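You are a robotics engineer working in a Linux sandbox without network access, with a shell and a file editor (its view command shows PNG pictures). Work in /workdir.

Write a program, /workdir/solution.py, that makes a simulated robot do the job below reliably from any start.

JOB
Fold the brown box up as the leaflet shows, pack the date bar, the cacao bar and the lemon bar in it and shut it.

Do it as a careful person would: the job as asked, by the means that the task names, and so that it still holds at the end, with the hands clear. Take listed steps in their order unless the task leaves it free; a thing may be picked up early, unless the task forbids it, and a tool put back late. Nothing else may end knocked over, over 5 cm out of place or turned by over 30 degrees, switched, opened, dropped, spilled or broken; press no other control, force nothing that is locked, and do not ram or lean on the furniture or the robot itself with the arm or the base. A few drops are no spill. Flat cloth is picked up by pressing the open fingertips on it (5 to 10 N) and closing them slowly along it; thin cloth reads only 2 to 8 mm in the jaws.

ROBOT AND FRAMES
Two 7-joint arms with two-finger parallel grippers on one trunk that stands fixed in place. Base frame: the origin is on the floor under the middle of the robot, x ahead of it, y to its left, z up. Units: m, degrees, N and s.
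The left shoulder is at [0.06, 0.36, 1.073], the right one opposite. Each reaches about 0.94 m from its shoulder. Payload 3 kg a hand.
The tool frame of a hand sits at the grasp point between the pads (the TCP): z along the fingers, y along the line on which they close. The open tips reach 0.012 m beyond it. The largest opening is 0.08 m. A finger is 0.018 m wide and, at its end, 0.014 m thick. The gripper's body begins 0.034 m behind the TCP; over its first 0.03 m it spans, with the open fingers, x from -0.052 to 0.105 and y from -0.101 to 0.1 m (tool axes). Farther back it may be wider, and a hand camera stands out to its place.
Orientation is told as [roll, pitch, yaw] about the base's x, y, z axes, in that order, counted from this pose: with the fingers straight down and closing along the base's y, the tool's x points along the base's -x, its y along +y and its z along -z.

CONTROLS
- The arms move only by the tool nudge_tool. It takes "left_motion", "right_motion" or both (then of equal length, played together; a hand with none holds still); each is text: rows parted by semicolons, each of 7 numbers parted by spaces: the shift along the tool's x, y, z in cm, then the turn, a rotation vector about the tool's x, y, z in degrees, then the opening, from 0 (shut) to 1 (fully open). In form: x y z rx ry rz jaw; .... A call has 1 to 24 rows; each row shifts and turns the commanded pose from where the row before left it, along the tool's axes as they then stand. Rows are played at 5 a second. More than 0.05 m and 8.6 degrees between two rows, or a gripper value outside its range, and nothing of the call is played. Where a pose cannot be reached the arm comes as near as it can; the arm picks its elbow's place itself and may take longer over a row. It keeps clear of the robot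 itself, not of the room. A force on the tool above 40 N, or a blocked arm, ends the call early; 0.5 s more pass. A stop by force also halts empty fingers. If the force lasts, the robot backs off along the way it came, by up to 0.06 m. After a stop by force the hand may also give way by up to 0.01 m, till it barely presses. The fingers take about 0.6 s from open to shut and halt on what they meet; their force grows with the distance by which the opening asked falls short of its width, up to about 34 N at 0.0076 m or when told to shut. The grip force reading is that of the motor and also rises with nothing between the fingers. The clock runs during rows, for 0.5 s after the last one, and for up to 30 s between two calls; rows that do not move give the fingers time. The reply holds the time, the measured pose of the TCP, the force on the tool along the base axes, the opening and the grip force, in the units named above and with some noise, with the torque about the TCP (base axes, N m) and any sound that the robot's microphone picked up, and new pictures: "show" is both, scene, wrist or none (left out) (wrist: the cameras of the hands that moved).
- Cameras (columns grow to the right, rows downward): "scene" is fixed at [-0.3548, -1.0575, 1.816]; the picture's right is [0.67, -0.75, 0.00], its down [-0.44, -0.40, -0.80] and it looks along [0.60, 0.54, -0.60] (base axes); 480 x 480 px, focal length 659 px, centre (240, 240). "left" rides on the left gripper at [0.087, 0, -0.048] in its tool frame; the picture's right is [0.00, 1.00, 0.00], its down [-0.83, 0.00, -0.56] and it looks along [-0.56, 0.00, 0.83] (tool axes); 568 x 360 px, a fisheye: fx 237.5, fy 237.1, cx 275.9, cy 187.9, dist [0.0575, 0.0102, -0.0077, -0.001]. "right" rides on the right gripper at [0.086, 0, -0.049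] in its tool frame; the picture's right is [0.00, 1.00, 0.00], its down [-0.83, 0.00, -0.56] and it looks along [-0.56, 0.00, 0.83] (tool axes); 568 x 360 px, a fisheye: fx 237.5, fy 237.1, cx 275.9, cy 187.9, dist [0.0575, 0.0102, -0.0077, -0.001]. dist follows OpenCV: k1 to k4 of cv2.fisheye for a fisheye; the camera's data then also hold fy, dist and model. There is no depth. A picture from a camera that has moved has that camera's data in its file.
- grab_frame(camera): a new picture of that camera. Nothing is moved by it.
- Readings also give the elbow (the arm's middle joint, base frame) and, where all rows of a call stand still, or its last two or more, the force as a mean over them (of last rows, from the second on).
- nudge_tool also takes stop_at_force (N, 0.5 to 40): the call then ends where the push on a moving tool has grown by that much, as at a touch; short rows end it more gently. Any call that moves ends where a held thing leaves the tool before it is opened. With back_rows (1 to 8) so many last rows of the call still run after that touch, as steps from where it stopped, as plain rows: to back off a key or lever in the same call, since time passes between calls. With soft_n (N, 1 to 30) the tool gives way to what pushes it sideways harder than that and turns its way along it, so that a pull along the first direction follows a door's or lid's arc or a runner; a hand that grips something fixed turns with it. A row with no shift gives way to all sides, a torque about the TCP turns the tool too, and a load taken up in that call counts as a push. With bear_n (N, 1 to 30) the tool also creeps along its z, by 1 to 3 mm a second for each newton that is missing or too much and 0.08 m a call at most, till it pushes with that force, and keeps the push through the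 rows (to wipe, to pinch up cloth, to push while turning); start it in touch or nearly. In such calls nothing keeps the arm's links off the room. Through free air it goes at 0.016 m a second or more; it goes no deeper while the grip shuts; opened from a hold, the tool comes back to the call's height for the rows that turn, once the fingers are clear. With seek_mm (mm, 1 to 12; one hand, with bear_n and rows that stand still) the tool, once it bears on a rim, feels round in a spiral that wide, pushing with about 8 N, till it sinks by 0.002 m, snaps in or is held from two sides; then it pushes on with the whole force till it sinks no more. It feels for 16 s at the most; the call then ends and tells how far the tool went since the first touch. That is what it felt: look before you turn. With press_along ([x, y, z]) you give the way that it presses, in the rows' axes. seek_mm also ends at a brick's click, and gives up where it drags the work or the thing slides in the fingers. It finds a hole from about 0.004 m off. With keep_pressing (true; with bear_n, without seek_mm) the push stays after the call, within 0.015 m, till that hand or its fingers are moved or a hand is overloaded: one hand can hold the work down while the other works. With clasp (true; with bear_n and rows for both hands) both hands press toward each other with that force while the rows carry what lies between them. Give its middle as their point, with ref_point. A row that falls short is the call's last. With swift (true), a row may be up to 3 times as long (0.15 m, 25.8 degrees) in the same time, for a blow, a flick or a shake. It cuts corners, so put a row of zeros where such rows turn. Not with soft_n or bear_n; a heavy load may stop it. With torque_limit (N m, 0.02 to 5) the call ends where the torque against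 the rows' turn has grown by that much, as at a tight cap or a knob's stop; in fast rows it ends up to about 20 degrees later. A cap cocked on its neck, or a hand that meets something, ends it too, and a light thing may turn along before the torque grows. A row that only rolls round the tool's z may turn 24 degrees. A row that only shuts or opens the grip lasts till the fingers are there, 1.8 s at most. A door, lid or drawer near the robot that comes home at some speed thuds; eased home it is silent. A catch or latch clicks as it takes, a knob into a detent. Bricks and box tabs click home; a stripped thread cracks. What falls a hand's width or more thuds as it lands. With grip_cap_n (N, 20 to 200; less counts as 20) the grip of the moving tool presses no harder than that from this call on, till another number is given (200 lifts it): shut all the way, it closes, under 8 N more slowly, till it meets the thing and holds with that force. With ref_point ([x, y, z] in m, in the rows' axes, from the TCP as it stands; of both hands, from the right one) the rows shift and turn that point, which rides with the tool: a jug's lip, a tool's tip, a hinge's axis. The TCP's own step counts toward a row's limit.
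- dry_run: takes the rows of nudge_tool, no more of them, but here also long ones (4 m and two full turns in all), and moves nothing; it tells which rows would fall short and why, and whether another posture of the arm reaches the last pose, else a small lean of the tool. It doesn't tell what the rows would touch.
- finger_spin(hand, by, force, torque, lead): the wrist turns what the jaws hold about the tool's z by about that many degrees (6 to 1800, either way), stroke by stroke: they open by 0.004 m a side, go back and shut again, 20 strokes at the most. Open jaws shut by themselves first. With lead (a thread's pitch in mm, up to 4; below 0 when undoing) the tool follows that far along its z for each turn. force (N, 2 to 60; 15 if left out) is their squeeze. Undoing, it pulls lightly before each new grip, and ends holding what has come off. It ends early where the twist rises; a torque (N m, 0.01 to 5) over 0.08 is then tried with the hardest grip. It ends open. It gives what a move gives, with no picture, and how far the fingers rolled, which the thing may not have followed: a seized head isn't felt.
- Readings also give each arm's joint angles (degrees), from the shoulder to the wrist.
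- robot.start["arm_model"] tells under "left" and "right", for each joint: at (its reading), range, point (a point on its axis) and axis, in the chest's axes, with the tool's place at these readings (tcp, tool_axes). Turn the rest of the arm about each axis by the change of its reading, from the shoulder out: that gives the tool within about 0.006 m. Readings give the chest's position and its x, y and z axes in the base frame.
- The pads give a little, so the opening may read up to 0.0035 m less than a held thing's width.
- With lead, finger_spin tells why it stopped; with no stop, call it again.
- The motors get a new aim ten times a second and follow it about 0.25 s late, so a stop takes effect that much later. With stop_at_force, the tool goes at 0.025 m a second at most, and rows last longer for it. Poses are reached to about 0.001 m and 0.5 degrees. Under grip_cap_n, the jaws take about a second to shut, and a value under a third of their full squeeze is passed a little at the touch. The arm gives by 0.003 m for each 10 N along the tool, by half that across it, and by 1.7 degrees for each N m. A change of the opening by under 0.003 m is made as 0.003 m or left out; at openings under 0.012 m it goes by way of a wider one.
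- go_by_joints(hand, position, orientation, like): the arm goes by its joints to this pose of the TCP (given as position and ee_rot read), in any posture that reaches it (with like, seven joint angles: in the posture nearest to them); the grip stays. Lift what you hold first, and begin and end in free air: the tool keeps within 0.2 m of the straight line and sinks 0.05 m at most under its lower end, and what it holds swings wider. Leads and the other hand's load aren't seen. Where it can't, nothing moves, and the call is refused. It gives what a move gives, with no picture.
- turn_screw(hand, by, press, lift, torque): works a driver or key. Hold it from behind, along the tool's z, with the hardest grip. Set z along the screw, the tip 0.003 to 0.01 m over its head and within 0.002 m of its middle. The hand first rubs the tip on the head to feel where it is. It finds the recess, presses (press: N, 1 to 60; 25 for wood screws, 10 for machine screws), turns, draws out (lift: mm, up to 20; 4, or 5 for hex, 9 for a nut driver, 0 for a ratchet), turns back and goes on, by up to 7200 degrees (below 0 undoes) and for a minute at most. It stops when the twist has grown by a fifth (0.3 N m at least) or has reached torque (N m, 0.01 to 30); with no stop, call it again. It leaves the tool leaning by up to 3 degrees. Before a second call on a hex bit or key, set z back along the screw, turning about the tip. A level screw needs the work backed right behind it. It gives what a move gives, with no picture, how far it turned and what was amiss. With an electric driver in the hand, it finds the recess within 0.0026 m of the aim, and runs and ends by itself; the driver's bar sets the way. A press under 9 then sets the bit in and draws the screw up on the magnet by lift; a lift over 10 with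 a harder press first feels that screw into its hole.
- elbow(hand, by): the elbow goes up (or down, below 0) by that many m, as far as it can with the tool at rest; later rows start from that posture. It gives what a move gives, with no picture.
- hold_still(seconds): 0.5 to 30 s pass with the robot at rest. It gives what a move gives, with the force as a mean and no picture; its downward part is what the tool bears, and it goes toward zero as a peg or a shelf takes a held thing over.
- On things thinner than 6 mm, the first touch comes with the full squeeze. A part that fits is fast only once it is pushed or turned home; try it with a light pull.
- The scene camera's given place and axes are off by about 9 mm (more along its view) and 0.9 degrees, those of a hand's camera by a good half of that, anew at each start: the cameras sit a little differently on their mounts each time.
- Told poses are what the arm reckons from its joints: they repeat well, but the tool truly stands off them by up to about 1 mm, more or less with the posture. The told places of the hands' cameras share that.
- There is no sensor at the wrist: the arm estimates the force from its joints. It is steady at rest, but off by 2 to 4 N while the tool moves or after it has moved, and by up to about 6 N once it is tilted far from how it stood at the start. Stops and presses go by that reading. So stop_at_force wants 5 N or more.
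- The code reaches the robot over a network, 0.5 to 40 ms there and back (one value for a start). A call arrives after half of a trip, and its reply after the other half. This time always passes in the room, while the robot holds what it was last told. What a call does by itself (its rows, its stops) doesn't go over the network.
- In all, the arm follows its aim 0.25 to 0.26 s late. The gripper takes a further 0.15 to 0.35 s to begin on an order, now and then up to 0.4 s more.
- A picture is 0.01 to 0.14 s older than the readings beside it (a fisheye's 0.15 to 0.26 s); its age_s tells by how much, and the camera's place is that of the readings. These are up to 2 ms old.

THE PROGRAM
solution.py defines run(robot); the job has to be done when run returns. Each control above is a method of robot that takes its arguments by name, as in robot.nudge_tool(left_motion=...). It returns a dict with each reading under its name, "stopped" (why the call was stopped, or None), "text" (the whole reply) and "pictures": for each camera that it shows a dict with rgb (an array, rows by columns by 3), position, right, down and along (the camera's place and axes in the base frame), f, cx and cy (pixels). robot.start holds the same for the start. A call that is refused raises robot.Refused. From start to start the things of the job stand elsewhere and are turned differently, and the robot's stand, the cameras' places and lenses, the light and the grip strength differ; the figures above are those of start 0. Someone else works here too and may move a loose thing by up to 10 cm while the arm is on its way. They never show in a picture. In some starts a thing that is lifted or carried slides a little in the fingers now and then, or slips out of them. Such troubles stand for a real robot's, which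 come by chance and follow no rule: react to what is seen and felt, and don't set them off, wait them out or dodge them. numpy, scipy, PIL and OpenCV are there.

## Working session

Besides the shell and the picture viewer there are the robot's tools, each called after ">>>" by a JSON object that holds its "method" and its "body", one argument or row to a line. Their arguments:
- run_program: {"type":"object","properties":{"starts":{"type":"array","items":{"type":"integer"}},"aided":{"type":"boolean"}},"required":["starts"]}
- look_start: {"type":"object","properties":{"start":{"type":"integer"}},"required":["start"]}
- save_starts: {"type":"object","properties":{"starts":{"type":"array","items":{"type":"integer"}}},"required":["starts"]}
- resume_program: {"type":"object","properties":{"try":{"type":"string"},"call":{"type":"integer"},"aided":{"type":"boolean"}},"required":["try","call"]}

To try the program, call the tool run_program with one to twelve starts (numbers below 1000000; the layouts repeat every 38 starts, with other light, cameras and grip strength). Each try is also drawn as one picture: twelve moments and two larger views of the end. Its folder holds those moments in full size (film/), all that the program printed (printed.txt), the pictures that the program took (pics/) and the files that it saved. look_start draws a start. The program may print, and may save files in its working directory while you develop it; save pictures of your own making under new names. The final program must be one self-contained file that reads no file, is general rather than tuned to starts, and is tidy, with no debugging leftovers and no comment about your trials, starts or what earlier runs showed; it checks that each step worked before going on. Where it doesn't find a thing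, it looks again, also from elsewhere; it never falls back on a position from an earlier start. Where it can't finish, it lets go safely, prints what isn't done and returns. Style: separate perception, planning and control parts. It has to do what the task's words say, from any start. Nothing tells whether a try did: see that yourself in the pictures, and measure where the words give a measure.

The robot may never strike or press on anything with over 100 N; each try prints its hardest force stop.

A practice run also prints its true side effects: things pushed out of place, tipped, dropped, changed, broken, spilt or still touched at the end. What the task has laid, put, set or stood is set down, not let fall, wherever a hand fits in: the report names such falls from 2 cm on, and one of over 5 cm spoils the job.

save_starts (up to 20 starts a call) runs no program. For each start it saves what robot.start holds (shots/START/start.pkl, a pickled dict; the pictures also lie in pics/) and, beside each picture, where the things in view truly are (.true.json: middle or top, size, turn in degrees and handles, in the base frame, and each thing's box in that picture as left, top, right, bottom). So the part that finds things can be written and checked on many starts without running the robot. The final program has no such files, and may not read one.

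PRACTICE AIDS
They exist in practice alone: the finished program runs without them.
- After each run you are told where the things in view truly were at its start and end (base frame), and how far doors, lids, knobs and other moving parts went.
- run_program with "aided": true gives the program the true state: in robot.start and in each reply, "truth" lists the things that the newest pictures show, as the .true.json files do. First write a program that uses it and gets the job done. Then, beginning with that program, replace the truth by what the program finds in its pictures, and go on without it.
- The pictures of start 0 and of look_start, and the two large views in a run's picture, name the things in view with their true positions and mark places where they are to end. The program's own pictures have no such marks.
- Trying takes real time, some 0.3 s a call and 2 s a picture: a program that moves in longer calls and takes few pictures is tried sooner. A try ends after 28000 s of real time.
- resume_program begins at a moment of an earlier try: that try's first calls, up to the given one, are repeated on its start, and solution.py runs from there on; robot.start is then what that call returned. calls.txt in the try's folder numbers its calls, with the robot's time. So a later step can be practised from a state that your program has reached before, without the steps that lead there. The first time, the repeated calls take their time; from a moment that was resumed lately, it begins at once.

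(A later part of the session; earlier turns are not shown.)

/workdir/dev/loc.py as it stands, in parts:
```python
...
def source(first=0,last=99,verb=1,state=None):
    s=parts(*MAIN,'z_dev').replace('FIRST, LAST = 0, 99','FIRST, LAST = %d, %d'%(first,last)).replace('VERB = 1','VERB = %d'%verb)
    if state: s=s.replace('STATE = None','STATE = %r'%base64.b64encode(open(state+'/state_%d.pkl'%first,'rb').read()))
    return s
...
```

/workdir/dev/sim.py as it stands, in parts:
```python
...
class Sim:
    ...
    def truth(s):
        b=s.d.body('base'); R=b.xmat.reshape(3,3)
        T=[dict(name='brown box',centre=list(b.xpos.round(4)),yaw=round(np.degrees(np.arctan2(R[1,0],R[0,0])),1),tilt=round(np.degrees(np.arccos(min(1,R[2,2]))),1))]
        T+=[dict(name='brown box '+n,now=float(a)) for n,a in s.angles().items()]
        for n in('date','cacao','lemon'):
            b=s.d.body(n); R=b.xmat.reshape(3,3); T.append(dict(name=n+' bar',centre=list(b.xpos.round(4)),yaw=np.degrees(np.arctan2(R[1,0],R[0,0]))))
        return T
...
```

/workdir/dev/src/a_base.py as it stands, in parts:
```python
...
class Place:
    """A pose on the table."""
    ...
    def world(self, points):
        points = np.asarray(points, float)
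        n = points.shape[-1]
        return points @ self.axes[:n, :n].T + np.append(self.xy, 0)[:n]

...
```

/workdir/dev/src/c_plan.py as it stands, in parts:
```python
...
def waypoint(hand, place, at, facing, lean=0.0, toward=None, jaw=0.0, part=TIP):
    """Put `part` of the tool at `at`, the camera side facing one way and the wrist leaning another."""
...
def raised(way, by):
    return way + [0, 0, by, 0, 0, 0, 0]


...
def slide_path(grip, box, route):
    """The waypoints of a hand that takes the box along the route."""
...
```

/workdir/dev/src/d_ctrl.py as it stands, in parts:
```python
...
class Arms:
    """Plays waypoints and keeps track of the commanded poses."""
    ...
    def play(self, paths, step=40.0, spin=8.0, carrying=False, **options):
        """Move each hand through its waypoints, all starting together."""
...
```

```bash
cd /workdir/dev; cat > t.py <<'E'
from sim import *
import types,loc
sol=types.ModuleType('sol'); exec(loc.source(),sol.__dict__); S=sol
def trial(depth,step,lean,mu=0.7,spin=0,at=10,jaw=80):
    s=Sim(1,box=(.7,-.16,160),edge=.527,mu_finger=mu); a=S.Arms(s); b=S.Place(700,-160,160)
    p=S.waypoint('right',S.ROOM,(*b.world((0,at)),3-depth),180,lean,jaw=jaw,part=S.OUTER_CORNER if lean else S.TIP)
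    a.play({'right':[S.raised(p,25)]}); a.play({'right':[p]},4)
    a.play({'right':S.slide_path(p,b,[S.Place(610,-210,160+spin)])},step)
    t=s.truth()[0]; print(depth,step,lean,mu,spin,at,'->',(np.array(t['centre'][:2])*1000-[700,-160]).round(),t['yaw'])
for a in [(4,8,0),(4,40,0),(8,8,0),(2,8,0),(6,3,0),(6,8,15),(6,8,0,1.0),(6,8,0,1.0,20),(6,8,0,.7,20),(6,8,0,.7,20,50),(6,3,0,.7,20,50),(6,8,0,.7,0,50),(6,8,0,.7,0,50,0)]: trial(*a)
E
python3 t.py 2>&1 | grep -v "^  >"; grep -B2 -A3 "LOOK t 28" /tmp/o37.txt
```

```text
4 8 0 0.7 0 10 -> [-3. -1.] 160.6
4 40 0 0.7 0 10 -> [-2. -1.] 160.5
8 8 0 0.7 0 10 -> [-3. -1.] 160.6
2 8 0 0.7 0 10 -> [-3. -1.] 160.6
6 3 0 0.7 0 10 -> [-5. -2.] 161.0
6 8 15 0.7 0 10 -> [-3. -1.] 160.6
6 8 0 1.0 0 10 -> [-3. -1.] 160.6
6 8 0 1.0 20 10 -> [-3. -1.] 160.6
6 8 0 0.7 20 10 -> [-3. -1.] 160.6
6 8 0 0.7 20 50 -> [-3. -1.] 160.6
6 3 0 0.7 20 50 -> [-5. -2.] 161.1
6 8 0 0.7 0 50 -> [-3. -1.] 160.6
6 8 0 0.7 0 50 -> [-3. -1.] 160.6
== 0 finding the box and the bars t 0.1
    LOOK t 28 (690.0, -139.0, -143.2 deg) err(1.4 3.8 0.3)
      . areas [0.] ; share 0.99 ; edge votes 74.0 ; CAL [0.72 0.94 0.84 0.83 0.3 ] [[1.1, 0.2, -2.5, 0.1, -0.8, 0.0], [-6.1, -2.7, -4.4, 0.4, -0.2, 1.9]] (690.8, -140.8, -143.6 deg) 530.0 ; areas [0.] ; share 0.83
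    LOOK t 54 (690.4, -139.4, -141.3 deg) err(1.1 3.9 0.3)
      . edge votes 128.0 ; CAL [0.73 0.93 0.98 0.83 0.38] [[1.0, 0.1, -2.8, -0.1, -0.4, -0.4], [-4.9, -1.8, -4.4, 0.1, -0.2, 0.6]] (688.7, -143.3, -142.2 deg) 528.0 ; areas [0.] ; share 0.82
```

```bash
cd /workdir/dev; wc -l src/*.py loc.py *.py 2>/dev/null; cat src/a_base.py
```

```text
    74 src/a_base.py
    20 src/b_aid.py
   424 src/b_see.py
   330 src/c_plan.py
   105 src/d_ctrl.py
   469 src/e_job.py
    74 src/z_dev.py
    21 loc.py
    21 cam.py
    16 col.py
    12 col2.py
     2 dill_lite.py
    47 e1.py
    56 e2.py
    40 e3.py
    58 e4.py
    14 e5.py
     4 film.py
    13 gap.py
    54 kin.py
    17 lay.py
    10 layouts.py
    26 lib0.py
    63 lib1.py
    21 loc.py
    20 reach.py
   280 sim.py
   240 sim_v1.py
     3 sub.py
    10 t.py
    10 top.py
    17 vis.py
    10 x1.py
    27 x2.py
    10 x3.py
  2618 total
"""Fold a roll-end mailer box, pack three bars in it and shut it."""
import re

import cv2
import numpy as np
from scipy.optimize import least_squares
from scipy.spatial.transform import Rotation

# Lengths are in mm and angles in degrees throughout; heights count from the table top.
# Box frame: origin under the middle of the base, +y toward the lid, +x toward the right side.
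HANDS = ("left", "right")
TABLE_Z = 740.0
DOWN = np.diag([-1.0, 1.0, -1.0])
CARD = 3.0
SIDE_X, SIDE_L = 81.5, 43.5
EAR_Y = 68.3
WALL_Y, WALL_L, TOP_L, INNER_L = 71.5, 43.5, 6.5, 40.5
BACK_L, LID_L = 43.1, 132.8
WING_X, WING_L = 77.0, 36.0
FLAP_Y, FLAP_L = 247.4, 35.6
SIDES = {1: "right", -1: "left"}
BAR_W, BAR_L, BAR_H, WRAPPER_L = 34.0, 95.0, 19.0, 55.0
BAR_NAMES = ("date", "cacao", "lemon")


class Trouble(Exception):
    """A step that cannot be carried out."""


class Halt(Trouble):
    """A motion that had to be broken off."""


def unit(angle):
    return np.array([np.cos(np.radians(angle)), np.sin(np.radians(angle))])


def wrap(angle, centre=0.0, period=360.0):
    return (angle - centre + period / 2) % period - period / 2 + centre


def turn(vector):
    return Rotation.from_rotvec(vector, degrees=True).as_matrix()


def other(hand):
    return "left" if hand == "right" else "right"


class Place:
    """A pose on the table."""

    def __init__(self, x, y, yaw):
        self.xy = np.array([x, y], float)
        self.yaw = float(yaw)
        self.axes = turn([0, 0, yaw])

    def world(self, points):
        points = np.asarray(points, float)
        n = points.shape[-1]
        return points @ self.axes[:n, :n].T + np.append(self.xy, 0)[:n]

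    def local(self, points):
        points = np.asarray(points, float)
        n = points.shape[-1]
        return (points - np.append(self.xy, 0)[:n]) @ self.axes[:n, :n]

    def __repr__(self):
        return "(%.1f, %.1f, %.1f deg)" % (*self.xy, self.yaw)


ROOM = Place(0, 0, 0)
```

```bash
cd /workdir/dev; cat src/b_see.py
```

```text
# ---------------------------------------------------------------- perception
def blank():
    """Each panel's parent, a point and the direction of its hinge, and its outline when flat."""
    def strip(half, start, stop, end_half=None):
        return [(-half, start), (half, start), (end_half or half, stop), (-(end_half or half), stop)]

    top, inner, lid = WALL_Y + WALL_L, WALL_Y + WALL_L + TOP_L, WALL_Y + BACK_L
    panels = {
        "base": (None, (0, 0), (1, 0), strip(SIDE_X, -WALL_Y, WALL_Y)),
        "front wall": ("base", (0, -WALL_Y), (-1, 0), strip(SIDE_X, -WALL_Y, -top)),
        "wall top": ("front wall", (0, -top), (-1, 0), strip(78.5, -top, -inner)),
        "inner wall": ("wall top", (0, -inner), (-1, 0), strip(78.5, -inner, -inner - INNER_L, 75.5)),
        "back wall": ("base", (0, WALL_Y), (1, 0), strip(SIDE_X, WALL_Y, lid)),
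        "lid": ("back wall", (0, lid), (1, 0), strip(WING_X, lid, FLAP_Y)),
        "flap": ("lid", (0, FLAP_Y), (1, 0), strip(73, FLAP_Y, FLAP_Y + FLAP_L, 61)),
    }
    for side, name in SIDES.items():
        def mirrored(outline, end=1):
            return [(side * x, end * y) for x, y in outline]

        rim = SIDE_X + SIDE_L
        outline = [(SIDE_X, -EAR_Y), (rim, -EAR_Y), (rim, EAR_Y), (SIDE_X, EAR_Y)]
        panels[name + " side"] = (("base", (side * SIDE_X, 0), (0, -side), mirrored(outline)))
        for end, reach in ((-1, 123), (1, 118)):
            outline = [(84.7, EAR_Y), (123, EAR_Y), (123, reach - 20), (113, reach), (84.7, reach)]
            panels[ear_name(side, end)] = (name + " side", (0, end * EAR_Y), (end, 0), mirrored(outline, end))
        outline = [(WING_X, 121), (86, 123.5), (95, 131), (105, 145), (113, 159), (113, 228), (WING_X, 240)]
        panels[name + " wing"] = ("lid", (side * WING_X, 0), (0, -side), mirrored(outline))
    return panels


def ear_name(side, end):
    return "%s %s ear" % (SIDES[side], "back" if end > 0 else "front")


def slab(outline, low, high):
    return np.array([(x, y, z) for z in (low, high) for x, y in outline], float)


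PANELS = {name: (parent, np.append(pivot, 0), np.append(axis, 0), slab(outline, -CARD / 2, CARD / 2))
          for name, (parent, pivot, axis, outline) in blank().items()}


def plates(place, bends):
    """The corners of every panel of a box at that place with its creases bent so."""
    frames, corners = {None: (place.axes, np.append(place.xy, CARD / 2))}, []
    for name, (parent, pivot, axis, shape) in PANELS.items():
        axes, origin = frames[parent]
        if bends.get(name):
            bend = turn(bends[name] * axis)
            axes, origin = axes @ bend, origin + axes @ (pivot - bend @ pivot)
        frames[name] = axes, origin
        corners.append(shape @ axes.T + origin)
    return corners


def block(place, half_width, half_length, low, high):
    return place.world(slab([(x, y) for x in (-half_width, half_width) for y in (-half_length, half_length)], low, high))


def bar_block(place):
    return block(place, BAR_W / 2, BAR_L / 2, 0, BAR_H)


class Chart:
    """A grid of square cells on the table; x runs along its columns and y along its rows."""

    def __init__(self, low, high, cell):
        self.low, self.cell = np.array(low, float), cell
        x, y = np.meshgrid(*(np.arange(a, b + cell / 2, cell) for a, b in zip(low, high)))
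        self.points = np.dstack([x, y, 0 * x])

    def paint(self, shapes, grow=0.0):
        """The cells that the hulls of the given sets of points cover."""
        image = np.zeros(self.points.shape[:2], np.uint8)
        for shape in shapes:
            cells = np.clip((shape[:, :2] - self.low) / self.cell, -2000, 2000)
            cv2.fillConvexPoly(image, cv2.convexHull(np.round(cells * 16).astype(np.int32)), 1, shift=4)
        return self.distance(image) <= grow if grow else image > 0

    def distance(self, marked):
        return cv2.distanceTransform((marked == 0).astype(np.uint8), cv2.DIST_L2, 5) * self.cell

    def read(self, image, points):
        cells = np.round((points[..., :2] - self.low) / self.cell).astype(int)
        return image[np.clip(cells[..., 1], 0, image.shape[0] - 1), np.clip(cells[..., 0], 0, image.shape[1] - 1)]


class View:
    """One picture of a hand's fisheye camera."""

    def __init__(self, picture, mount):
        self.focal = np.array([picture["f"], picture["fy"]])
        self.centre = np.array([picture["cx"], picture["cy"]])
        self.angles = np.linspace(0, 1.45, 300)
        self.radii = self.angles * np.polyval([*picture["dist"][::-1], 1], self.angles ** 2)
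        self.told_position = np.array(picture["position"]) * 1000 - [0, 0, TABLE_Z]
        self.told_axes = np.array([picture[key] for key in ("right", "down", "along")])
        self.remount(mount)
        self.rgb = picture["rgb"].astype(np.float32)
        logs = np.log(cv2.GaussianBlur(self.rgb, (0, 0), 0.9) + 2)
        self.white = logs.min(axis=2)
        self.tint = logs[..., :2] - logs[..., 1:]
        spots = (np.dstack(np.meshgrid(*map(np.arange, self.white.shape[::-1]))) - self.centre) / self.focal
        # The rim of the lens and the part with the hand's own fingers tell nothing.
        self.valid = ((np.linalg.norm(spots, axis=2) < 1.15) & (spots[..., 1] < 0.23)).astype(np.float32)
        self.evidence = {}

    def remount(self, error):
        """Allow for a camera that sits shifted and turned on its mount."""
        self.position = self.told_position + error[:3] @ self.told_axes
        self.axes = turn(error[3:]) @ self.told_axes

    def classify(self, card_tint):
        """Score every pixel from -1 to 1 for each kind of surface, by its tint against that of the card."""
        red, yellow = np.moveaxis(self.tint - card_tint, 2, 0)
        hue = red - 0.3 * yellow
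        bright = self.rgb.max(axis=2) > 248
        glare = bright & (self.rgb.min(axis=2) > 170)
        margins = {
            "card": [(0.045 - hue) / 0.02, (hue + 0.042) / 0.02, (yellow + 0.1) / 0.05, (0.5 - yellow) / 0.05],
            "table": [np.maximum(glare, np.min([(-0.035 - hue) / 0.02, (hue + 0.15) / 0.02, (0.1 - yellow) / 0.05], axis=0))],
            "date": [(red - 0.5 * yellow - 0.14) / 0.12],
            "cacao": [(-red - yellow - 0.52) / 0.15, 1 - 2 * glare],
            "lemon": [(yellow - 0.12) / 0.15, (-0.025 - hue) / 0.04, np.maximum(bright, (red + 0.1) / 0.05)],
        }
        self.evidence = {kind: (np.clip(np.min(m, axis=0), -1, 1) * self.valid).astype(np.float32) for kind, m in margins.items()}

    def pixels(self, points):
        seen = (points - self.position) @ self.axes.T
        off = np.linalg.norm(seen[..., :2], axis=-1, keepdims=True) + 1e-9
        radius = np.interp(np.arctan2(off, seen[..., 2:]), self.angles, self.radii, right=9)
        return self.centre + self.focal * radius * seen[..., :2] / off

    def rays(self, pixels):
        """Lines of sight in the camera's own axes."""
        spots = (pixels - self.centre) / self.focal
        off = np.linalg.norm(spots, axis=-1, keepdims=True) + 1e-9
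        angle = np.interp(off, self.radii, self.angles)
        return np.concatenate([np.sin(angle) * spots / off, np.cos(angle)], axis=-1)

    def cast(self, points):
        """Where the lines of sight through the points meet the table's plane."""
        sight = points - self.position
        return self.position - sight * self.position[2] / np.minimum(sight[..., 2:], -1e-3)

    def sample(self, image, points):
        return remap(image, self.pixels(points))


def remap(image, pixels):
    return cv2.remap(image, pixels.astype(np.float32), None, cv2.INTER_LINEAR)


def best_match(layers, chart, templates, centre, spread):
    """Slide sets of templates over charted layers; gives the best score near the centre, its place and its set's key."""
    best = (-np.inf, None, None)
    near = np.abs(chart.points[..., :2] - centre).max(axis=2) <= spread
    for key, kernels in templates:
        scores = sum(cv2.filter2D(layer, -1, kernel.astype(np.float32), borderType=cv2.BORDER_CONSTANT) for layer, kernel in zip(layers, kernels))
        cell = np.unravel_index(np.where(near, scores, -np.inf).argmax(), scores.shape)
        if scores[cell] > best[0]:
            best = (scores[cell], chart.points[cell][:2], key)
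    return best


def rough_box(view, guess, bends, yaws, spread):
    """The place within `spread` of the guess where the box's outline covers the card best."""
    cell, size = 5.0, 360.0
    chart = Chart(guess.xy - size - spread, guess.xy + size + spread, cell)
    frame = Chart(guess.xy - size, guess.xy + size, cell)

    def template(yaw):
        inside = frame.paint(map(view.cast, plates(Place(*guess.xy, yaw), bends)))
        return yaw, [2.0 * inside - (frame.distance(inside) < 20)]

    _, xy, yaw = best_match([view.sample(view.evidence["card"], chart.points)], chart, map(template, yaws), guess.xy, spread)
    return Place(*xy, yaw)


def best_shape(view, place, shapes):
    """The set of bends that covers the card best; the first one where the picture hardly tells."""
    chart = Chart(place.xy - 380, place.xy + 380, 2.0)
    card = view.sample(view.evidence["card"], chart.points)
    areas = [card[chart.paint(map(view.cast, plates(place, bends)))].sum() * chart.cell ** 2 for bends in shapes]
    areas[0] += 150
    debug("areas", np.round(np.array(areas) - areas[0])) #dbg
    return shapes[np.argmax(areas)]


def trace(view, solids, reach):
    """Follow the outline of the solids and find the card's border within `reach` pixels of it.

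    Gives the numbers of the corners between which each find lies, the lines of sight to the finds,
    and how many points of the outline were in view.
    """
    flat = view.cast(np.vstack(solids))
    firsts = np.cumsum([0] + [len(solid) for solid in solids])
    hulls = [a + cv2.convexHull(flat[a:b, :2].astype(np.float32), returnPoints=False)[:, 0] for a, b in zip(firsts, firsts[1:])]
    ends, spots, normals, borders = [], [], [], []
    for hull in hulls:
        lines = []
        for a, b in zip(hull, np.roll(hull, -1)):
            length = np.linalg.norm(flat[b] - flat[a]) + 1e-9
            normal = np.cross(flat[b] - flat[a], [0, 0, 1]) / length
            lines.append([*normal[:2], -normal @ flat[a]])
            for offset in np.arange(3, min(length, 400) - 3, 4):
                ends.append((a, b))
                spots.append(flat[a] + (flat[b] - flat[a]) * offset / length)
                normals.append(normal)
        borders.append(np.array(lines))
    ends, spots, normals = map(np.array, (ends, spots, normals))
    beyond = spots[:, None] + normals[:, None] * np.array([[0.3], [4.0], [8.0]])
    bare = np.all([(beyond[..., :2] @ lines[:, :2].T + lines[:, 2]).max(axis=2).min(axis=1) > 0 for lines in borders], axis=0)
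    ends, spots, normals = ends[bare], spots[bare], normals[bare]

    at = view.pixels(spots)
    along = view.pixels(spots + np.cross([0, 0, 1], normals)) - at
    outward = along[:, ::-1] * [1, -1] / (np.linalg.norm(along, axis=1, keepdims=True) + 1e-9)
    outward *= np.sign(np.sum(outward * (view.pixels(spots + normals) - at), axis=1, keepdims=True))
    steps = np.arange(-reach - 4, reach + 4.25, 0.5)
    tracks = at[:, None] + steps[:, None] * outward[:, None]
    seen = remap(view.valid, tracks).min(axis=1) > 0.99
    drop = cv2.filter2D(remap(view.evidence["card"], tracks), -1, np.sign(np.arange(7.0, -8, -1))[None] / 14)[:, 8:-8]
    rough = steps[8:-8][(drop - 0.015 * np.abs(steps[8:-8])).argmax(axis=1)]
    slope = np.linalg.norm(cv2.filter2D(remap(view.rgb, tracks), -1, np.array([[-1.0, -1, 0, 1, 1]])), axis=2)
    weights = (slope * (np.abs(steps - rough[:, None]) < 2.3)) ** 4 + 1e-9
    found = at + outward * (weights @ steps / weights.sum(axis=1))[:, None]
    good = seen & (drop.max(axis=1) > 0.45)
    return ends[good], view.rays(found[good]), seen.sum()


def fit_box(views, place, bends, mounts=()):
    """Fit the box's place and bends to its outline in the views.

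    `mounts` lists groups of views of one camera each, whose mount is then fitted too. Gives the place,
    the bends, the mounts and, for each view, the share of the outline that lies on the card's border.
    """
    names = [name for name in PANELS if name != "base"]
    prior = np.r_[place.xy, place.yaw, [bends.get(name, 0.0) for name in names], np.zeros(6 * len(mounts))]
    play = np.r_[100, 100, 30, [6.0 if bends.get(name) else 0.7 for name in names], [4, 4, 7, 0.5, 0.5, 0.5] * len(mounts)]

    def unpack(values):
        errors = values[3 + len(names):].reshape(-1, 6)
        for group, error in zip(mounts, errors):
            for view in group:
                view.remount(error)
        return Place(*values[:3]), dict(zip(names, values[3:])), errors

    def misses(values, traces):
        corners = np.vstack(plates(*unpack(values)[:2]))
        for view, (ends, rays, _) in zip(views, traces):
            normals = np.cross(corners[ends[:, 0]] - view.position, corners[ends[:, 1]] - view.position)
            yield view.focal[0] * np.sum(normals * (rays @ view.axes), axis=1) / np.linalg.norm(normals, axis=1)

    values = prior
    for reach in (16, 9, 5, 3, 2) if mounts else (12, 7, 3, 2):
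        solids = plates(*unpack(values)[:2])
        traces = [trace(view, solids, reach) for view in views]
        for _ in range(2):
            miss = np.concatenate([*misses(values, traces)])
            slopes = np.array([np.concatenate([*misses(values + 1e-3 * row, traces)]) - miss for row in np.diag(play)]).T / 1e-3
            change = np.zeros(len(values))
            for _ in range(8):
                weights = 0.5 / (1 + ((miss + slopes @ change) / (reach / 4)) ** 2)
                normal = slopes.T @ (weights[:, None] * slopes) + np.eye(len(values))
                change = -np.linalg.solve(normal, slopes.T @ (weights * miss) + (values - prior) / play)
            values = values + change * play
    shares = [np.sum(np.abs(miss) < 1.2) / max(count, 100) for miss, (_, _, count) in zip(misses(values, traces), traces)]
    return (*unpack(values), shares)


def typical_tint(view, points, saturated=False):
    """The median tint at those points; with `saturated`, of the more deeply coloured kind among them."""
    tints = view.sample(view.tint, points)[view.sample(view.valid, points) > 0.99]
    if saturated and len(tints):
        depth = tints.sum(axis=1)
        tints = tints[depth >= np.mean(np.percentile(depth, [15, 85]))]
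    return np.median(tints, axis=0) if len(tints) else np.zeros(2)


def table_edge(views):
    """How far ahead the table begins, or None."""
    chart = Chart((380, -450), (680, 450), 1.0)
    votes = 0
    for view in views:
        table, card = (view.sample(view.evidence[kind], chart.points) for kind in ("table", "card"))
        kinds = (table > 0) - 1.0 * (np.maximum(table, card) < -0.3)
        rise = cv2.filter2D(kinds, -1, np.sign(np.arange(-15.0, 16))[None] / 30)
        votes = votes + np.sum(rise.clip(0) ** 3, axis=0)
    debug("edge votes", votes.max().round()) #dbg
    return chart.points[0, votes.argmax(), 0] if votes.max() > 40 else None


def match_bar(view, name, guess, cell, yaws):
    """The score and the place near the guess of a bar: dark, with a white label in a wrapper of its colour."""
    chart, frame = (Chart(guess.xy - size, guess.xy + size, cell) for size in (130, 90))

    def template(yaw):
        bar = Place(*guess.xy, guess.yaw + yaw)
        body, wrapper, label = (frame.paint([view.cast(corners)]) for corners in (
            bar_block(bar), block(bar, BAR_W / 2, WRAPPER_L / 2, 0, BAR_H), block(bar, 12, 23, BAR_H, BAR_H)))
        around = (frame.distance(body) < 7) & ~body
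        rim, rest, label, around = (part / part.sum() for part in (wrapper & ~label, body & ~label, label, around))
        return bar.yaw, [rim - (label + around) / 2, (label + around) / 2 - rest]

    layers = [view.sample(view.evidence[name].clip(0), chart.points), view.sample(view.white, chart.points)]
    score, xy, yaw = best_match(layers, chart, map(template, yaws), guess.xy, 36)
    return score, Place(*xy, yaw)


def find_bar(view, name, edge):
    """The place of the bar with that wrapper, or None."""
    def colour_at(points, kind=name):
        return view.sample(view.evidence[kind].clip(0), points + [0, 0, BAR_H])

    chart = Chart((edge, -450), (1020, 450), 2.5)
    colour = cv2.GaussianBlur(colour_at(chart.points), (0, 0), 7)
    for _ in range(4):
        seed = chart.points[np.unravel_index(colour.argmax(), colour.shape)]
        if colour.max() < 0.025:
            break
        colour[np.linalg.norm(chart.points - seed, axis=2) < 55] = 0
        _, place = match_bar(view, name, Place(*seed[:2], 0), 2.5, range(0, 180, 10))
        score, place = match_bar(view, name, place, 1.0, np.arange(-9, 9.1, 1.5))
        wrapper = place.world(Chart((-19, -22), (19, 22), 1.0).points)
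        shares = {kind: colour_at(wrapper, kind).mean() for kind in BAR_NAMES}
        whole = view.sample(view.valid, bar_block(place)[None]).min() > 0.99
        debug("bar", name, round(float(score), 2), round(float(shares[name]), 3), whole, place) #dbg
        if whole and score > 0.6 and shares[name] > 0.06 and max(shares, key=shares.get) == name:
            return place
    return None


def bare_table(view, chart):
    """The cells where the view shows plain table top."""
    grey = cv2.GaussianBlur(view.white, (0, 0), 0.8)
    sharp = np.hypot(*np.gradient(grey)) > 0.035
    plain = (view.evidence["table"] > 0) & (cv2.dilate(sharp.astype(np.uint8), np.ones((3, 3))) == 0)
    return view.sample(plain.astype(np.float32), chart.points) > 0.5


class Scene:
    """What the cameras have told of the table so far."""

    def __init__(self):
        self.mounts = {hand: np.zeros(6) for hand in HANDS}
        self.tints = {}
        self.box = None
        self.bends = {}
        self.fitted = {}
        self.edge = None
        self.bars = {}
        self.chart = Chart((400, -450), (1100, 450), 3.0)
        self.clutter = None

    def view(self, hand, picture):
        view = View(picture, self.mounts[hand])
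        if hand in self.tints:
            view.classify(self.tints[hand])
        return view

    def find_blank(self, view):
        """Find the flat box in a view of the right hand, taking it for the deepest colour on the table ahead."""
        ahead = view.position[:2] + (230, 0)
        self.tints["right"] = typical_tint(view, Chart(ahead - (120, 200), ahead + (130, 200), 5).points, saturated=True)
        view.classify(self.tints["right"])
        self.box = Place(*ahead, 0)
        return self.find_box(view, near=False)

    def calibrate(self, views):
        """Fit both cameras' colours and mounts to views of the flat box, and find the table's edge."""
        card = self.box.world(Chart((-60, -130), (60, 220), 5).points)
        for hand, group in views.items():
            self.tints[hand] = np.median([typical_tint(view, card) for view in group], axis=0)
            for view in group:
                view.classify(self.tints[hand])
        groups = [views[hand] for hand in HANDS]
        box, _, mounts, shares = fit_box(sum(groups, []), self.box, {}, groups)
        self.edge = table_edge(views["right"])
        debug("CAL", np.round(shares, 2), np.round(mounts, 1).tolist(), box, self.edge) #dbg
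        if min(shares) < 0.6 or self.edge is None:
            return False
        self.box, self.mounts = box, dict(zip(HANDS, mounts))
        return True

    def find_box(self, view, outcomes=({},), near=True):
        """Find the box, and which of the outcomes (changes to its bends) has come about."""
        shapes = [{**self.bends, **outcome} for outcome in outcomes]
        searches = [(np.arange(-30, 31, 5), 130)] * near + [(np.arange(-180, 180, 6), 260)]
        for turns, spread in searches:
            for shape in shapes:
                place = rough_box(view, self.box, shape, self.box.yaw + turns, spread)
                place = rough_box(view, place, shape, place.yaw + np.arange(-4, 5, 2), 25)
                place = fit_box([view], place, shape)[0]
                bends = best_shape(view, place, shapes)
                place, fitted, _, (share,) = fit_box([view], place, bends)
                debug("share %.2f" % share) #dbg
                if share > 0.6:
                    self.box, self.bends, self.fitted = place, bends, fitted
                    return True
        return False

    def shows(self, outcome):
        return all(self.bends.get(name) == bend for name, bend in outcome.items())

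    def find_bar(self, views, name):
        for view in views:
            place = find_bar(view, name, self.edge)
            if place is not None:
                self.bars[name] = place
                return True
        return False

    def chart_clutter(self, views):
        """Mark all that none of the views shows to be bare table, a bar or the box."""
        chart = self.chart
        free = chart.points[..., 0] < self.edge + 12
        for view in views:
            known = [bar_block(bar) for bar in self.bars.values()] + plates(self.box, self.bends)
            free |= bare_table(view, chart) | chart.paint(map(view.cast, known), 10)
        self.clutter = cv2.morphologyEx((~free).astype(np.uint8), cv2.MORPH_OPEN, np.ones((2, 2)))
```

```bash
cd /workdir/dev; cat src/c_plan.py
```

```text
# ------------------------------------------------------------------ planning
# A waypoint is [x, y, z of the TCP, yaw, lean about x, lean about y, opening].
YAW_MIDDLE = {"left": -85.0, "right": 65.0}
FACING = {"left": 270.0, "right": 90.0}
LEFT_SHOULDER = np.array([60.0, 360.0, 333.0])
TIP = (0, 0, 12)
CAMERA = (87, 0, -48)
INNER_CORNER = (-8.5, 0, 11.5)
OUTER_CORNER = (7.5, 0, 12)
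PRESS = 9.0
ROLL_X = -18.0
BAR_OPEN, BAR_SHUT = 50.0, 29.5
BAR_LIFTS = (24.0, 52.5)
PORCH = (0, -170)


def attitude(way):
    return turn([way[4], way[5], 0]) @ turn([0, 0, way[3]]) @ DOWN


def waypoint(hand, place, at, facing, lean=0.0, toward=None, jaw=0.0, part=TIP):
    """Put `part` of the tool at `at`, the camera side facing one way and the wrist leaning another."""
    yaw = wrap(place.yaw + facing - 180, YAW_MIDDLE[hand])
    tilt = lean * unit(place.yaw + (facing if toward is None else toward) + 90)
    way = np.array([0, 0, 0, yaw, *tilt, jaw], float)
    way[:3] = place.world(at) - attitude(way) @ part
    return way


def raised(way, by):
    return way + [0, 0, by, 0, 0, 0, 0]


def shifted(way, place, by):
    return way + np.r_[place.axes @ by, np.zeros(4)]


def with_jaw(way, jaw):
    return np.append(way[:6], jaw)


def subdivide(start, path, step, spin):
    """Waypoints through the path that lie no more than a step and a spin apart."""
    ways = []
    for goal in path:
        change = goal - start
        n = int(np.ceil(max(np.linalg.norm(change[:3]) / step, 1.05 * np.linalg.norm(change[3:6]) / spin, 1e-3)))
        ways += [with_jaw(start + change * (i + 1) / n, goal[6]) for i in range(n)]
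        start = goal
    return ways


def overlook(hand, at, facing, lean=22.0, height=290.0):
    """The hand's camera above a point; the more the wrist leans away from it, the more steeply it looks down."""
    return waypoint(hand, ROOM, (min(at[0], 630), at[1], height), facing, lean, facing + 180, 56, CAMERA)


def vantages(shift):
    """Three poses from which the left hand sees the table beside the box."""
    return [overlook("left", np.add(at, shift), facing, lean, 330)
            for at, facing, lean in (((570, 0), 195, 0), ((590, 150), 170, 0), ((630, 80), 180, -14))]


def nearest_bar(scene, up_to=np.inf):
    """How far to the right the bars reach that lie nearer than `up_to`."""
    corners = [bar_block(bar) for bar in scene.bars.values()]
    return min([points[:, 1].min() for points in corners if points[:, 0].min() < up_to], default=0.0)


def lane(scene):
    """The y at which the box can be worked on clear of the bars."""
    return min(-200.0, nearest_bar(scene) - 150)


def station(scene, name):
    """Where the box has to lie for a step, so that the panel in question overhangs the table's edge."""
    edge, y = scene.edge, lane(scene)
    yaw = 180 * round(scene.box.yaw / 180)
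    return {
        "side": Place(edge + 83, min(y, nearest_bar(scene) - (190 if yaw % 360 else 300)), yaw),
        "front": Place(min(edge + 6, 530), y, 270),
        "roll": Place(edge + 100, max(y + 10, -225), 165),
        "lid": Place(edge + 180, y, 90),
        "pack": Place(min(edge + 78, 603), min(-145, nearest_bar(scene, edge + 220) - 115), 163),
    }[name]


def outcomes_of(crease, *bends):
    """The bends at which a crease may come to rest, the wanted one first."""
    return [{crease: bend} for bend in bends]


def hold_down(hand, box, at, facing, lean, skew=0.0):
    """Shut fingers bearing on flat card."""
    toward = facing + np.degrees(np.arctan2(skew, lean))
    corner = (7.5, -13 * np.sign(skew), 12)
    return waypoint(hand, box, (*at, CARD - PRESS), facing, np.hypot(lean, skew), toward, part=corner)


def ease_down(hold):
    return [raised(hold, z) for z in np.arange(PRESS + 3, -1, -3)]


def fold_path(hand, box, hinge, outward, length, stop, end_lean, skew=0.0):
    """Get under an overhanging panel, carry it round and crease it flat on its parent."""
    def way(uz, lean):
        at = hinge + uz[0] * unit(outward)
        toward = outward + np.degrees(np.arctan2(skew, lean))
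        return waypoint(hand, box, (*at, uz[1]), outward, np.hypot(lean, skew), toward, part=(-8.5, -13 * np.sign(skew), 11.5))

    def face(angle, radius, push=0.0):
        return radius * unit(angle) + (CARD / 2 - push) * unit(angle - 90) + [0, CARD / 2]

    ramp = 30.0
    below = 12 * unit(270 - ramp)
    enter = [way((length + 9, 15), ramp), way((length + 9, -15), ramp), way((length - 5, -15), ramp)]
    lift = [way(face(a, length) + below, ramp) for a in range(0, 61, 12)]
    over = []
    for a in np.linspace(60, stop, round((stop - 60) / 15) + 1)[1:]:
        share = (a - 60) / (stop - 60)
        radius = np.interp(a, [120, 180], [length - 12, length + 2] if length > 40 else [length - 6, length + 8])
        push = np.interp(a, [60, 135, 165, 180], [1, 4, 3, 4] if length > 40 else [1, 4, 2, -3])
        over.append(way(face(a, radius, push), ramp + (end_lean - ramp) * share))
    if stop > 90:
        leave = [way(face(a, length - 8), end_lean) for a in (150, 120, 90) if a < stop] + [way((16, length + 15), end_lean)]
    else:
        leave = [way(face(55, length - 8), end_lean), way((length, length / 2), end_lean), way((length + 5, length), end_lean)]
    return enter, lift, over, leave


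def astride(hand, box, side, at, lean, jaw, facing, back=0.0):
    """Jaws across a side wall that leans outward; `at` is (inward, along the box, up the wall)."""
    point = turn([0, side * lean, 0]) @ [-side * at[0], at[1], at[2]] + [side * SIDE_X, 0, CARD / 2]
    return waypoint(hand, box, point, facing, np.hypot(lean, back), np.degrees(np.arctan2(back, side * lean)), jaw)


def ear_path(hand, box, side, end):
    """Sweep an ear round with one finger, then pinch it flat on the side wall."""
    def way(inward, along, lean, jaw=44.0, up=22.0):
        return astride(hand, box, side, (inward, end * (EAR_Y - along), up), lean, jaw, FACING[hand])

    enter = [way(-68, -38, 6, up=60), way(-68, -38, 6, up=24)]
    sweep = [way(*p) for p in ((-34, -40, 8), (-15, -32, 11), (-3, -15, 14), (1, 5, 14), (1, 24, 14))]
    pinch = [way(1, 24, 14, 0)] * 4
    leave = [way(1, 24, 14)] * 3 + [way(3, 0, 14), way(3, -22, 14), way(3, -22, 14, up=60)]
    return enter, sweep, pinch, leave


def slide_path(grip, box, route):
    """The waypoints of a hand that takes the box along the route."""
    path, last = [], box
    for goal in route:
        n = int(max(abs(goal.yaw - last.yaw) / 7.5, np.linalg.norm(goal.xy - last.xy) / 15)) + 1
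        for share in np.arange(1, n + 1) / n:
            place = Place(*(last.xy + (goal.xy - last.xy) * share), last.yaw + (goal.yaw - last.yaw) * share)
            spin = place.yaw - box.yaw
            path.append(np.r_[place.world(box.local(grip[:3])), grip[3] + spin, turn([0, 0, spin])[:2, :2] @ grip[4:6], grip[6]])
        last = goal
    return path


def side_grip(hand, box, side, end, lean=18.0, jaw=50.0, up=20.0):
    """A hold on a side wall near one end, the wrist leaning out past that end."""
    return astride(hand, box, side, (0, end * 42, up), lean, jaw, FACING[hand], end * 12)


def roll_path(box):
    """Push the front wall upright, turn the inner wall over its top and fork it down inside."""
    jaw = 31.0
    inward = np.sign(attitude(waypoint("left", box, (0, 0, 0), 0))[:, 1] @ box.axes[:, 1])

    def way(uz, lean, across, opening=jaw):
        return waypoint("left", box, (ROLL_X, -WALL_Y - uz[0], uz[1]), 0, lean, -90, opening, (0, inward * across, 12))

    back = jaw / 2 + 13.5
    enter = way((102, 23), 14, back)
    lift = [way(uz, lean, back) for uz, lean in (((84, 24), 15), ((72, 42), 21), ((58, 56), 27), ((44, 66), 32), ((30, 73), 32), ((15, 77), 32), ((1, 78), 32))]
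    over = [way(uz, lean, back) for uz, lean in (((-14, 77), 32), ((-26, 73), 32), ((-36, 65), 31), ((-42, 54), 30))]
    over.append(way((0.5, 30), 25, -jaw / 2))
    down = [way((0.5, z), lean, -jaw / 2) for z, lean in ((27, 18), (23, 9), (19, 0), (7, 0))]
    pinch = way((-TOP_L / 2, 8), 0, 0, 0)
    return enter, lift, over, down, pinch


def lid_face(hinge, angle, radius):
    """A point of the lid's outer face, behind and above the foot of the back wall."""
    return np.array([0, CARD / 2 + hinge]) + radius * unit(angle) + CARD / 2 * unit(angle - 90)


def back_path(box, x, start):
    """Get under the end of the lid and bring it upright together with the back wall."""
    def way(uz):
        return waypoint("right", box, (x, WALL_Y + uz[0], uz[1]), 90, 30, part=INNER_CORNER)

    length, below = BACK_L + LID_L, 14 * unit(240)
    first = lid_face(0, start, length) + below
    enter = [way((length + 24, 60)), way((length + 24, 30)), way((length + 14, first[1])), way(first)]
    lift = [way(lid_face(0, a, length) + below) for a in np.linspace(start, 55, 6)]
    lift += [way(lid_face(0, a, length - 16)) for a in (65, 77, 90)]
    leave = [way(lid_face(0, a, length - 16)) for a in (75, 60)] + [way(lid_face(0, a, length) + below) for a in (45, 30, 20)]
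    return enter, lift, leave + [way((length + 20, 60))]


def on_lid(box, at, lean, across):
    """The right hand, open along the box, with a point of its front finger at `at` (behind the back wall, up)."""
    facing, jaw = 0, 57.0
    ahead = -np.sign(attitude(waypoint("right", box, (0, 0, 0), facing))[:, 1] @ box.axes[:, 1])
    return waypoint("right", box, (0, WALL_Y + at[0], at[1]), facing, lean, 90, jaw, (0, ahead * (jaw / 2 + across), 12))


def lid_path(box, start):
    """Raise the back wall by the end of the lid, then bring the lid over till the rear finger backs the wall."""
    length, below = BACK_L + LID_L, 10 * unit(261)
    first = lid_face(0, start, length) + below
    enter = [on_lid(box, first + step, 30, 13) for step in ((22, 25), (22, 0), (8, 0))]
    lift = [on_lid(box, lid_face(0, a, length) + below, 30, 13) for a in np.linspace(start, 60, 4)]
    lift += [on_lid(box, lid_face(0, a, length - 16), 30, 13) for a in (70, 80, 90)]
    lift += [on_lid(box, lid_face(BACK_L, 180 - gape, radius), 32, 13) for gape, radius in ((75, 104), (60, 88))]
    lower = [on_lid(box, lid_face(BACK_L, 180 - gape, radius), 34, 13) for gape, radius in ((48, 72), (40, 65), (33, 63))]
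    return enter, lift, lower + [over_lid(box, a) for a in (27, 22)]


def over_lid(box, gape, push=2.5):
    """One finger on the nearly shut lid, the other behind the back wall."""
    lean, radius = (np.interp(gape, [0, 10, 22, 27], v) for v in ([15, 25, 34, 34], [53, 52, 51.5, 51]))
    return raised(on_lid(box, lid_face(BACK_L, 180 - gape, radius), lean, 0), -push)


def at_flap(box, gape, bend, radius=20.0):
    """The left hand on the flap while that is bent by `bend` on a lid that stands open by `gape`."""
    angle = 180 - gape + bend
    y, z = [WALL_Y, CARD / 2 + BACK_L] + LID_L * unit(180 - gape) + radius * unit(angle) + CARD / 2 * unit(angle - 90)
    return waypoint("left", box, (0, y, z), 270, 22, part=INNER_CORNER)


def on_front(box):
    """The left hand bearing on the top of the front wall."""
    return waypoint("left", box, (0, -69, 46.5 - PRESS + 3), 270, 34, part=OUTER_CORNER)


def hand_points(jaw):
    """Points on the hand that face the table, in the tool's axes."""
    fingers = [(x, side * (jaw / 2 + y), z) for side in SIDES for x in (-9, 0, 9)
               for y, z in ((0, 12), (7, 12), (14, 12), (20, -4), (26, -22))]
    body = [(side * x, y, z) for side in SIDES for y in range(-100, 101, 10) for x, z in ((18, -34), (31, -85))]
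    camera = [(x, side * 17, -44) for side in SIDES for x in range(-55, 116, 10)]
    wrist = [(*55 * unit(angle), z) for angle in range(0, 360, 20) for z in (-100, -160)]
    return np.array(fingers + body + camera + wrist)


def within_reach(way, spare):
    """Whether the left arm can take this pose without stretching or twisting to its ends."""
    along = attitude(way)[:, 2]
    arm = way[:3] - 207 * along - LEFT_SHOULDER
    across = arm - (arm @ along) * along
    twist = way[3] + 180 - np.degrees(np.arctan2(arm[1], arm[0]))
    return np.linalg.norm(arm - 88 * across / np.linalg.norm(across)) < 708 - spare and spare - 5 < twist < 275 - spare


class Relief:
    """How high things stand around one bar, each taken to be wider than it is by a margin."""

    def __init__(self, scene, name, margin):
        self.chart, self.margin = scene.chart, margin
        self.heights = 200.0 * (self.chart.distance(scene.clutter) < 6 + margin)
        bars = [bar_block(bar) for key, bar in scene.bars.items() if key != name]
        for solid in bars + plates(scene.box, scene.bends):
            self.heights = np.maximum(self.heights, self.chart.paint([solid], margin) * (solid[:, 2].max() + 1))

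    def overlap(self, points):
        return np.sum(points[..., 2] < self.chart.read(self.heights, points))

    def admits(self, path):
        """Whether the left hand can go along the path, which keeps one attitude and opening."""
        points = hand_points(path[0][6]) @ attitude(path[0]).T
        return (all(within_reach(way, self.margin) for way in path)
                and not any(self.overlap(way[:3] + points) for way in [path[0], *subdivide(path[0], path[1:], 12, 8)]))


def pick_path(relief, bar, box):
    """A grasp across the bar and a low way from there to the front of the box, or None."""
    for lift in BAR_LIFTS:
        for facing in wrap(bar.yaw + 90, 110, 180) + np.array([0, 180]):
            grasp = waypoint("left", ROOM, (*bar.xy, 5), facing, jaw=BAR_OPEN)
            porch = waypoint("left", ROOM, (*box.world(PORCH), 5 + lift), facing, jaw=BAR_OPEN)
            path = [grasp, raised(grasp, lift), porch]
            load = bar_points(bar) - grasp[:3]
            if relief.admits(path) and not any(relief.overlap(way[:3] + load) for way in subdivide(path[1], [porch], 12, 8)):
                return [grasp] + [with_jaw(way, BAR_SHUT) for way in path[1:]]
    return None


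def bar_points(bar):
    return bar.world([(x, y, 0) for x in np.linspace(-BAR_W, BAR_W, 5) / 2 for y in np.linspace(-BAR_L, BAR_L, 11) / 2])


def pull_path(scene, name, margin):
    """A way to draw a bar by its top to the nearest spot where it can be grasped: (start, end, spot) or None."""
    bar, tight, wide = scene.bars[name], Relief(scene, name, margin), Relief(scene, name, margin + 8)
    presses = [waypoint("left", ROOM, (*bar.xy, BAR_H - 2.5), facing, lean, facing + toward, part=corner)
               for lean in (10, 18, 26, 34)
               for toward, corner in ((0, OUTER_CORNER), (180, (-7.5, 0, 12)), (90, (0, -13, 12)), (270, (0, 13, 12)))
               for facing in range(-30, 270, 15)]
    presses = [press for press in presses if tight.admits([press, raised(press, 60)])]
    shifts = Chart((-300, -300), (300, 300), 15.0).points.reshape(-1, 3)
    points = bar_points(bar)
    for shift in shifts[np.argsort(np.linalg.norm(shifts, axis=1))[1:]]:
        spot = Place(*bar.xy + shift[:2], bar.yaw)
        if spot.xy[0] < scene.edge + 55 or wide.overlap(points + shift):
            continue
        rubs = max(tight.overlap(points + shift * share) for share in np.linspace(0, 1, 12)) > tight.overlap(points)
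        if not rubs and pick_path(wide, spot, scene.box):
            for press in presses:
                if tight.admits([press, shifted(press, ROOM, shift)]):
                    return press, shifted(press, ROOM, shift), spot
    return None


def in_box(box, x, jaw, lift=0.0):
    """The left hand at the height at which it sets a bar on the box's floor."""
    return waypoint("left", box, (x, 2, CARD + 5.5 + lift), 270, jaw=jaw)


def berth(scene, name):
    """Where across the box a bar lies, or None unless it lies lengthwise within it."""
    bar = scene.bars[name]
    x, y = scene.box.local(bar.xy)
    return x if abs(x) < 66 and abs(y) < 24 and abs(wrap(bar.yaw - scene.box.yaw, 0, 180)) < 15 else None
```

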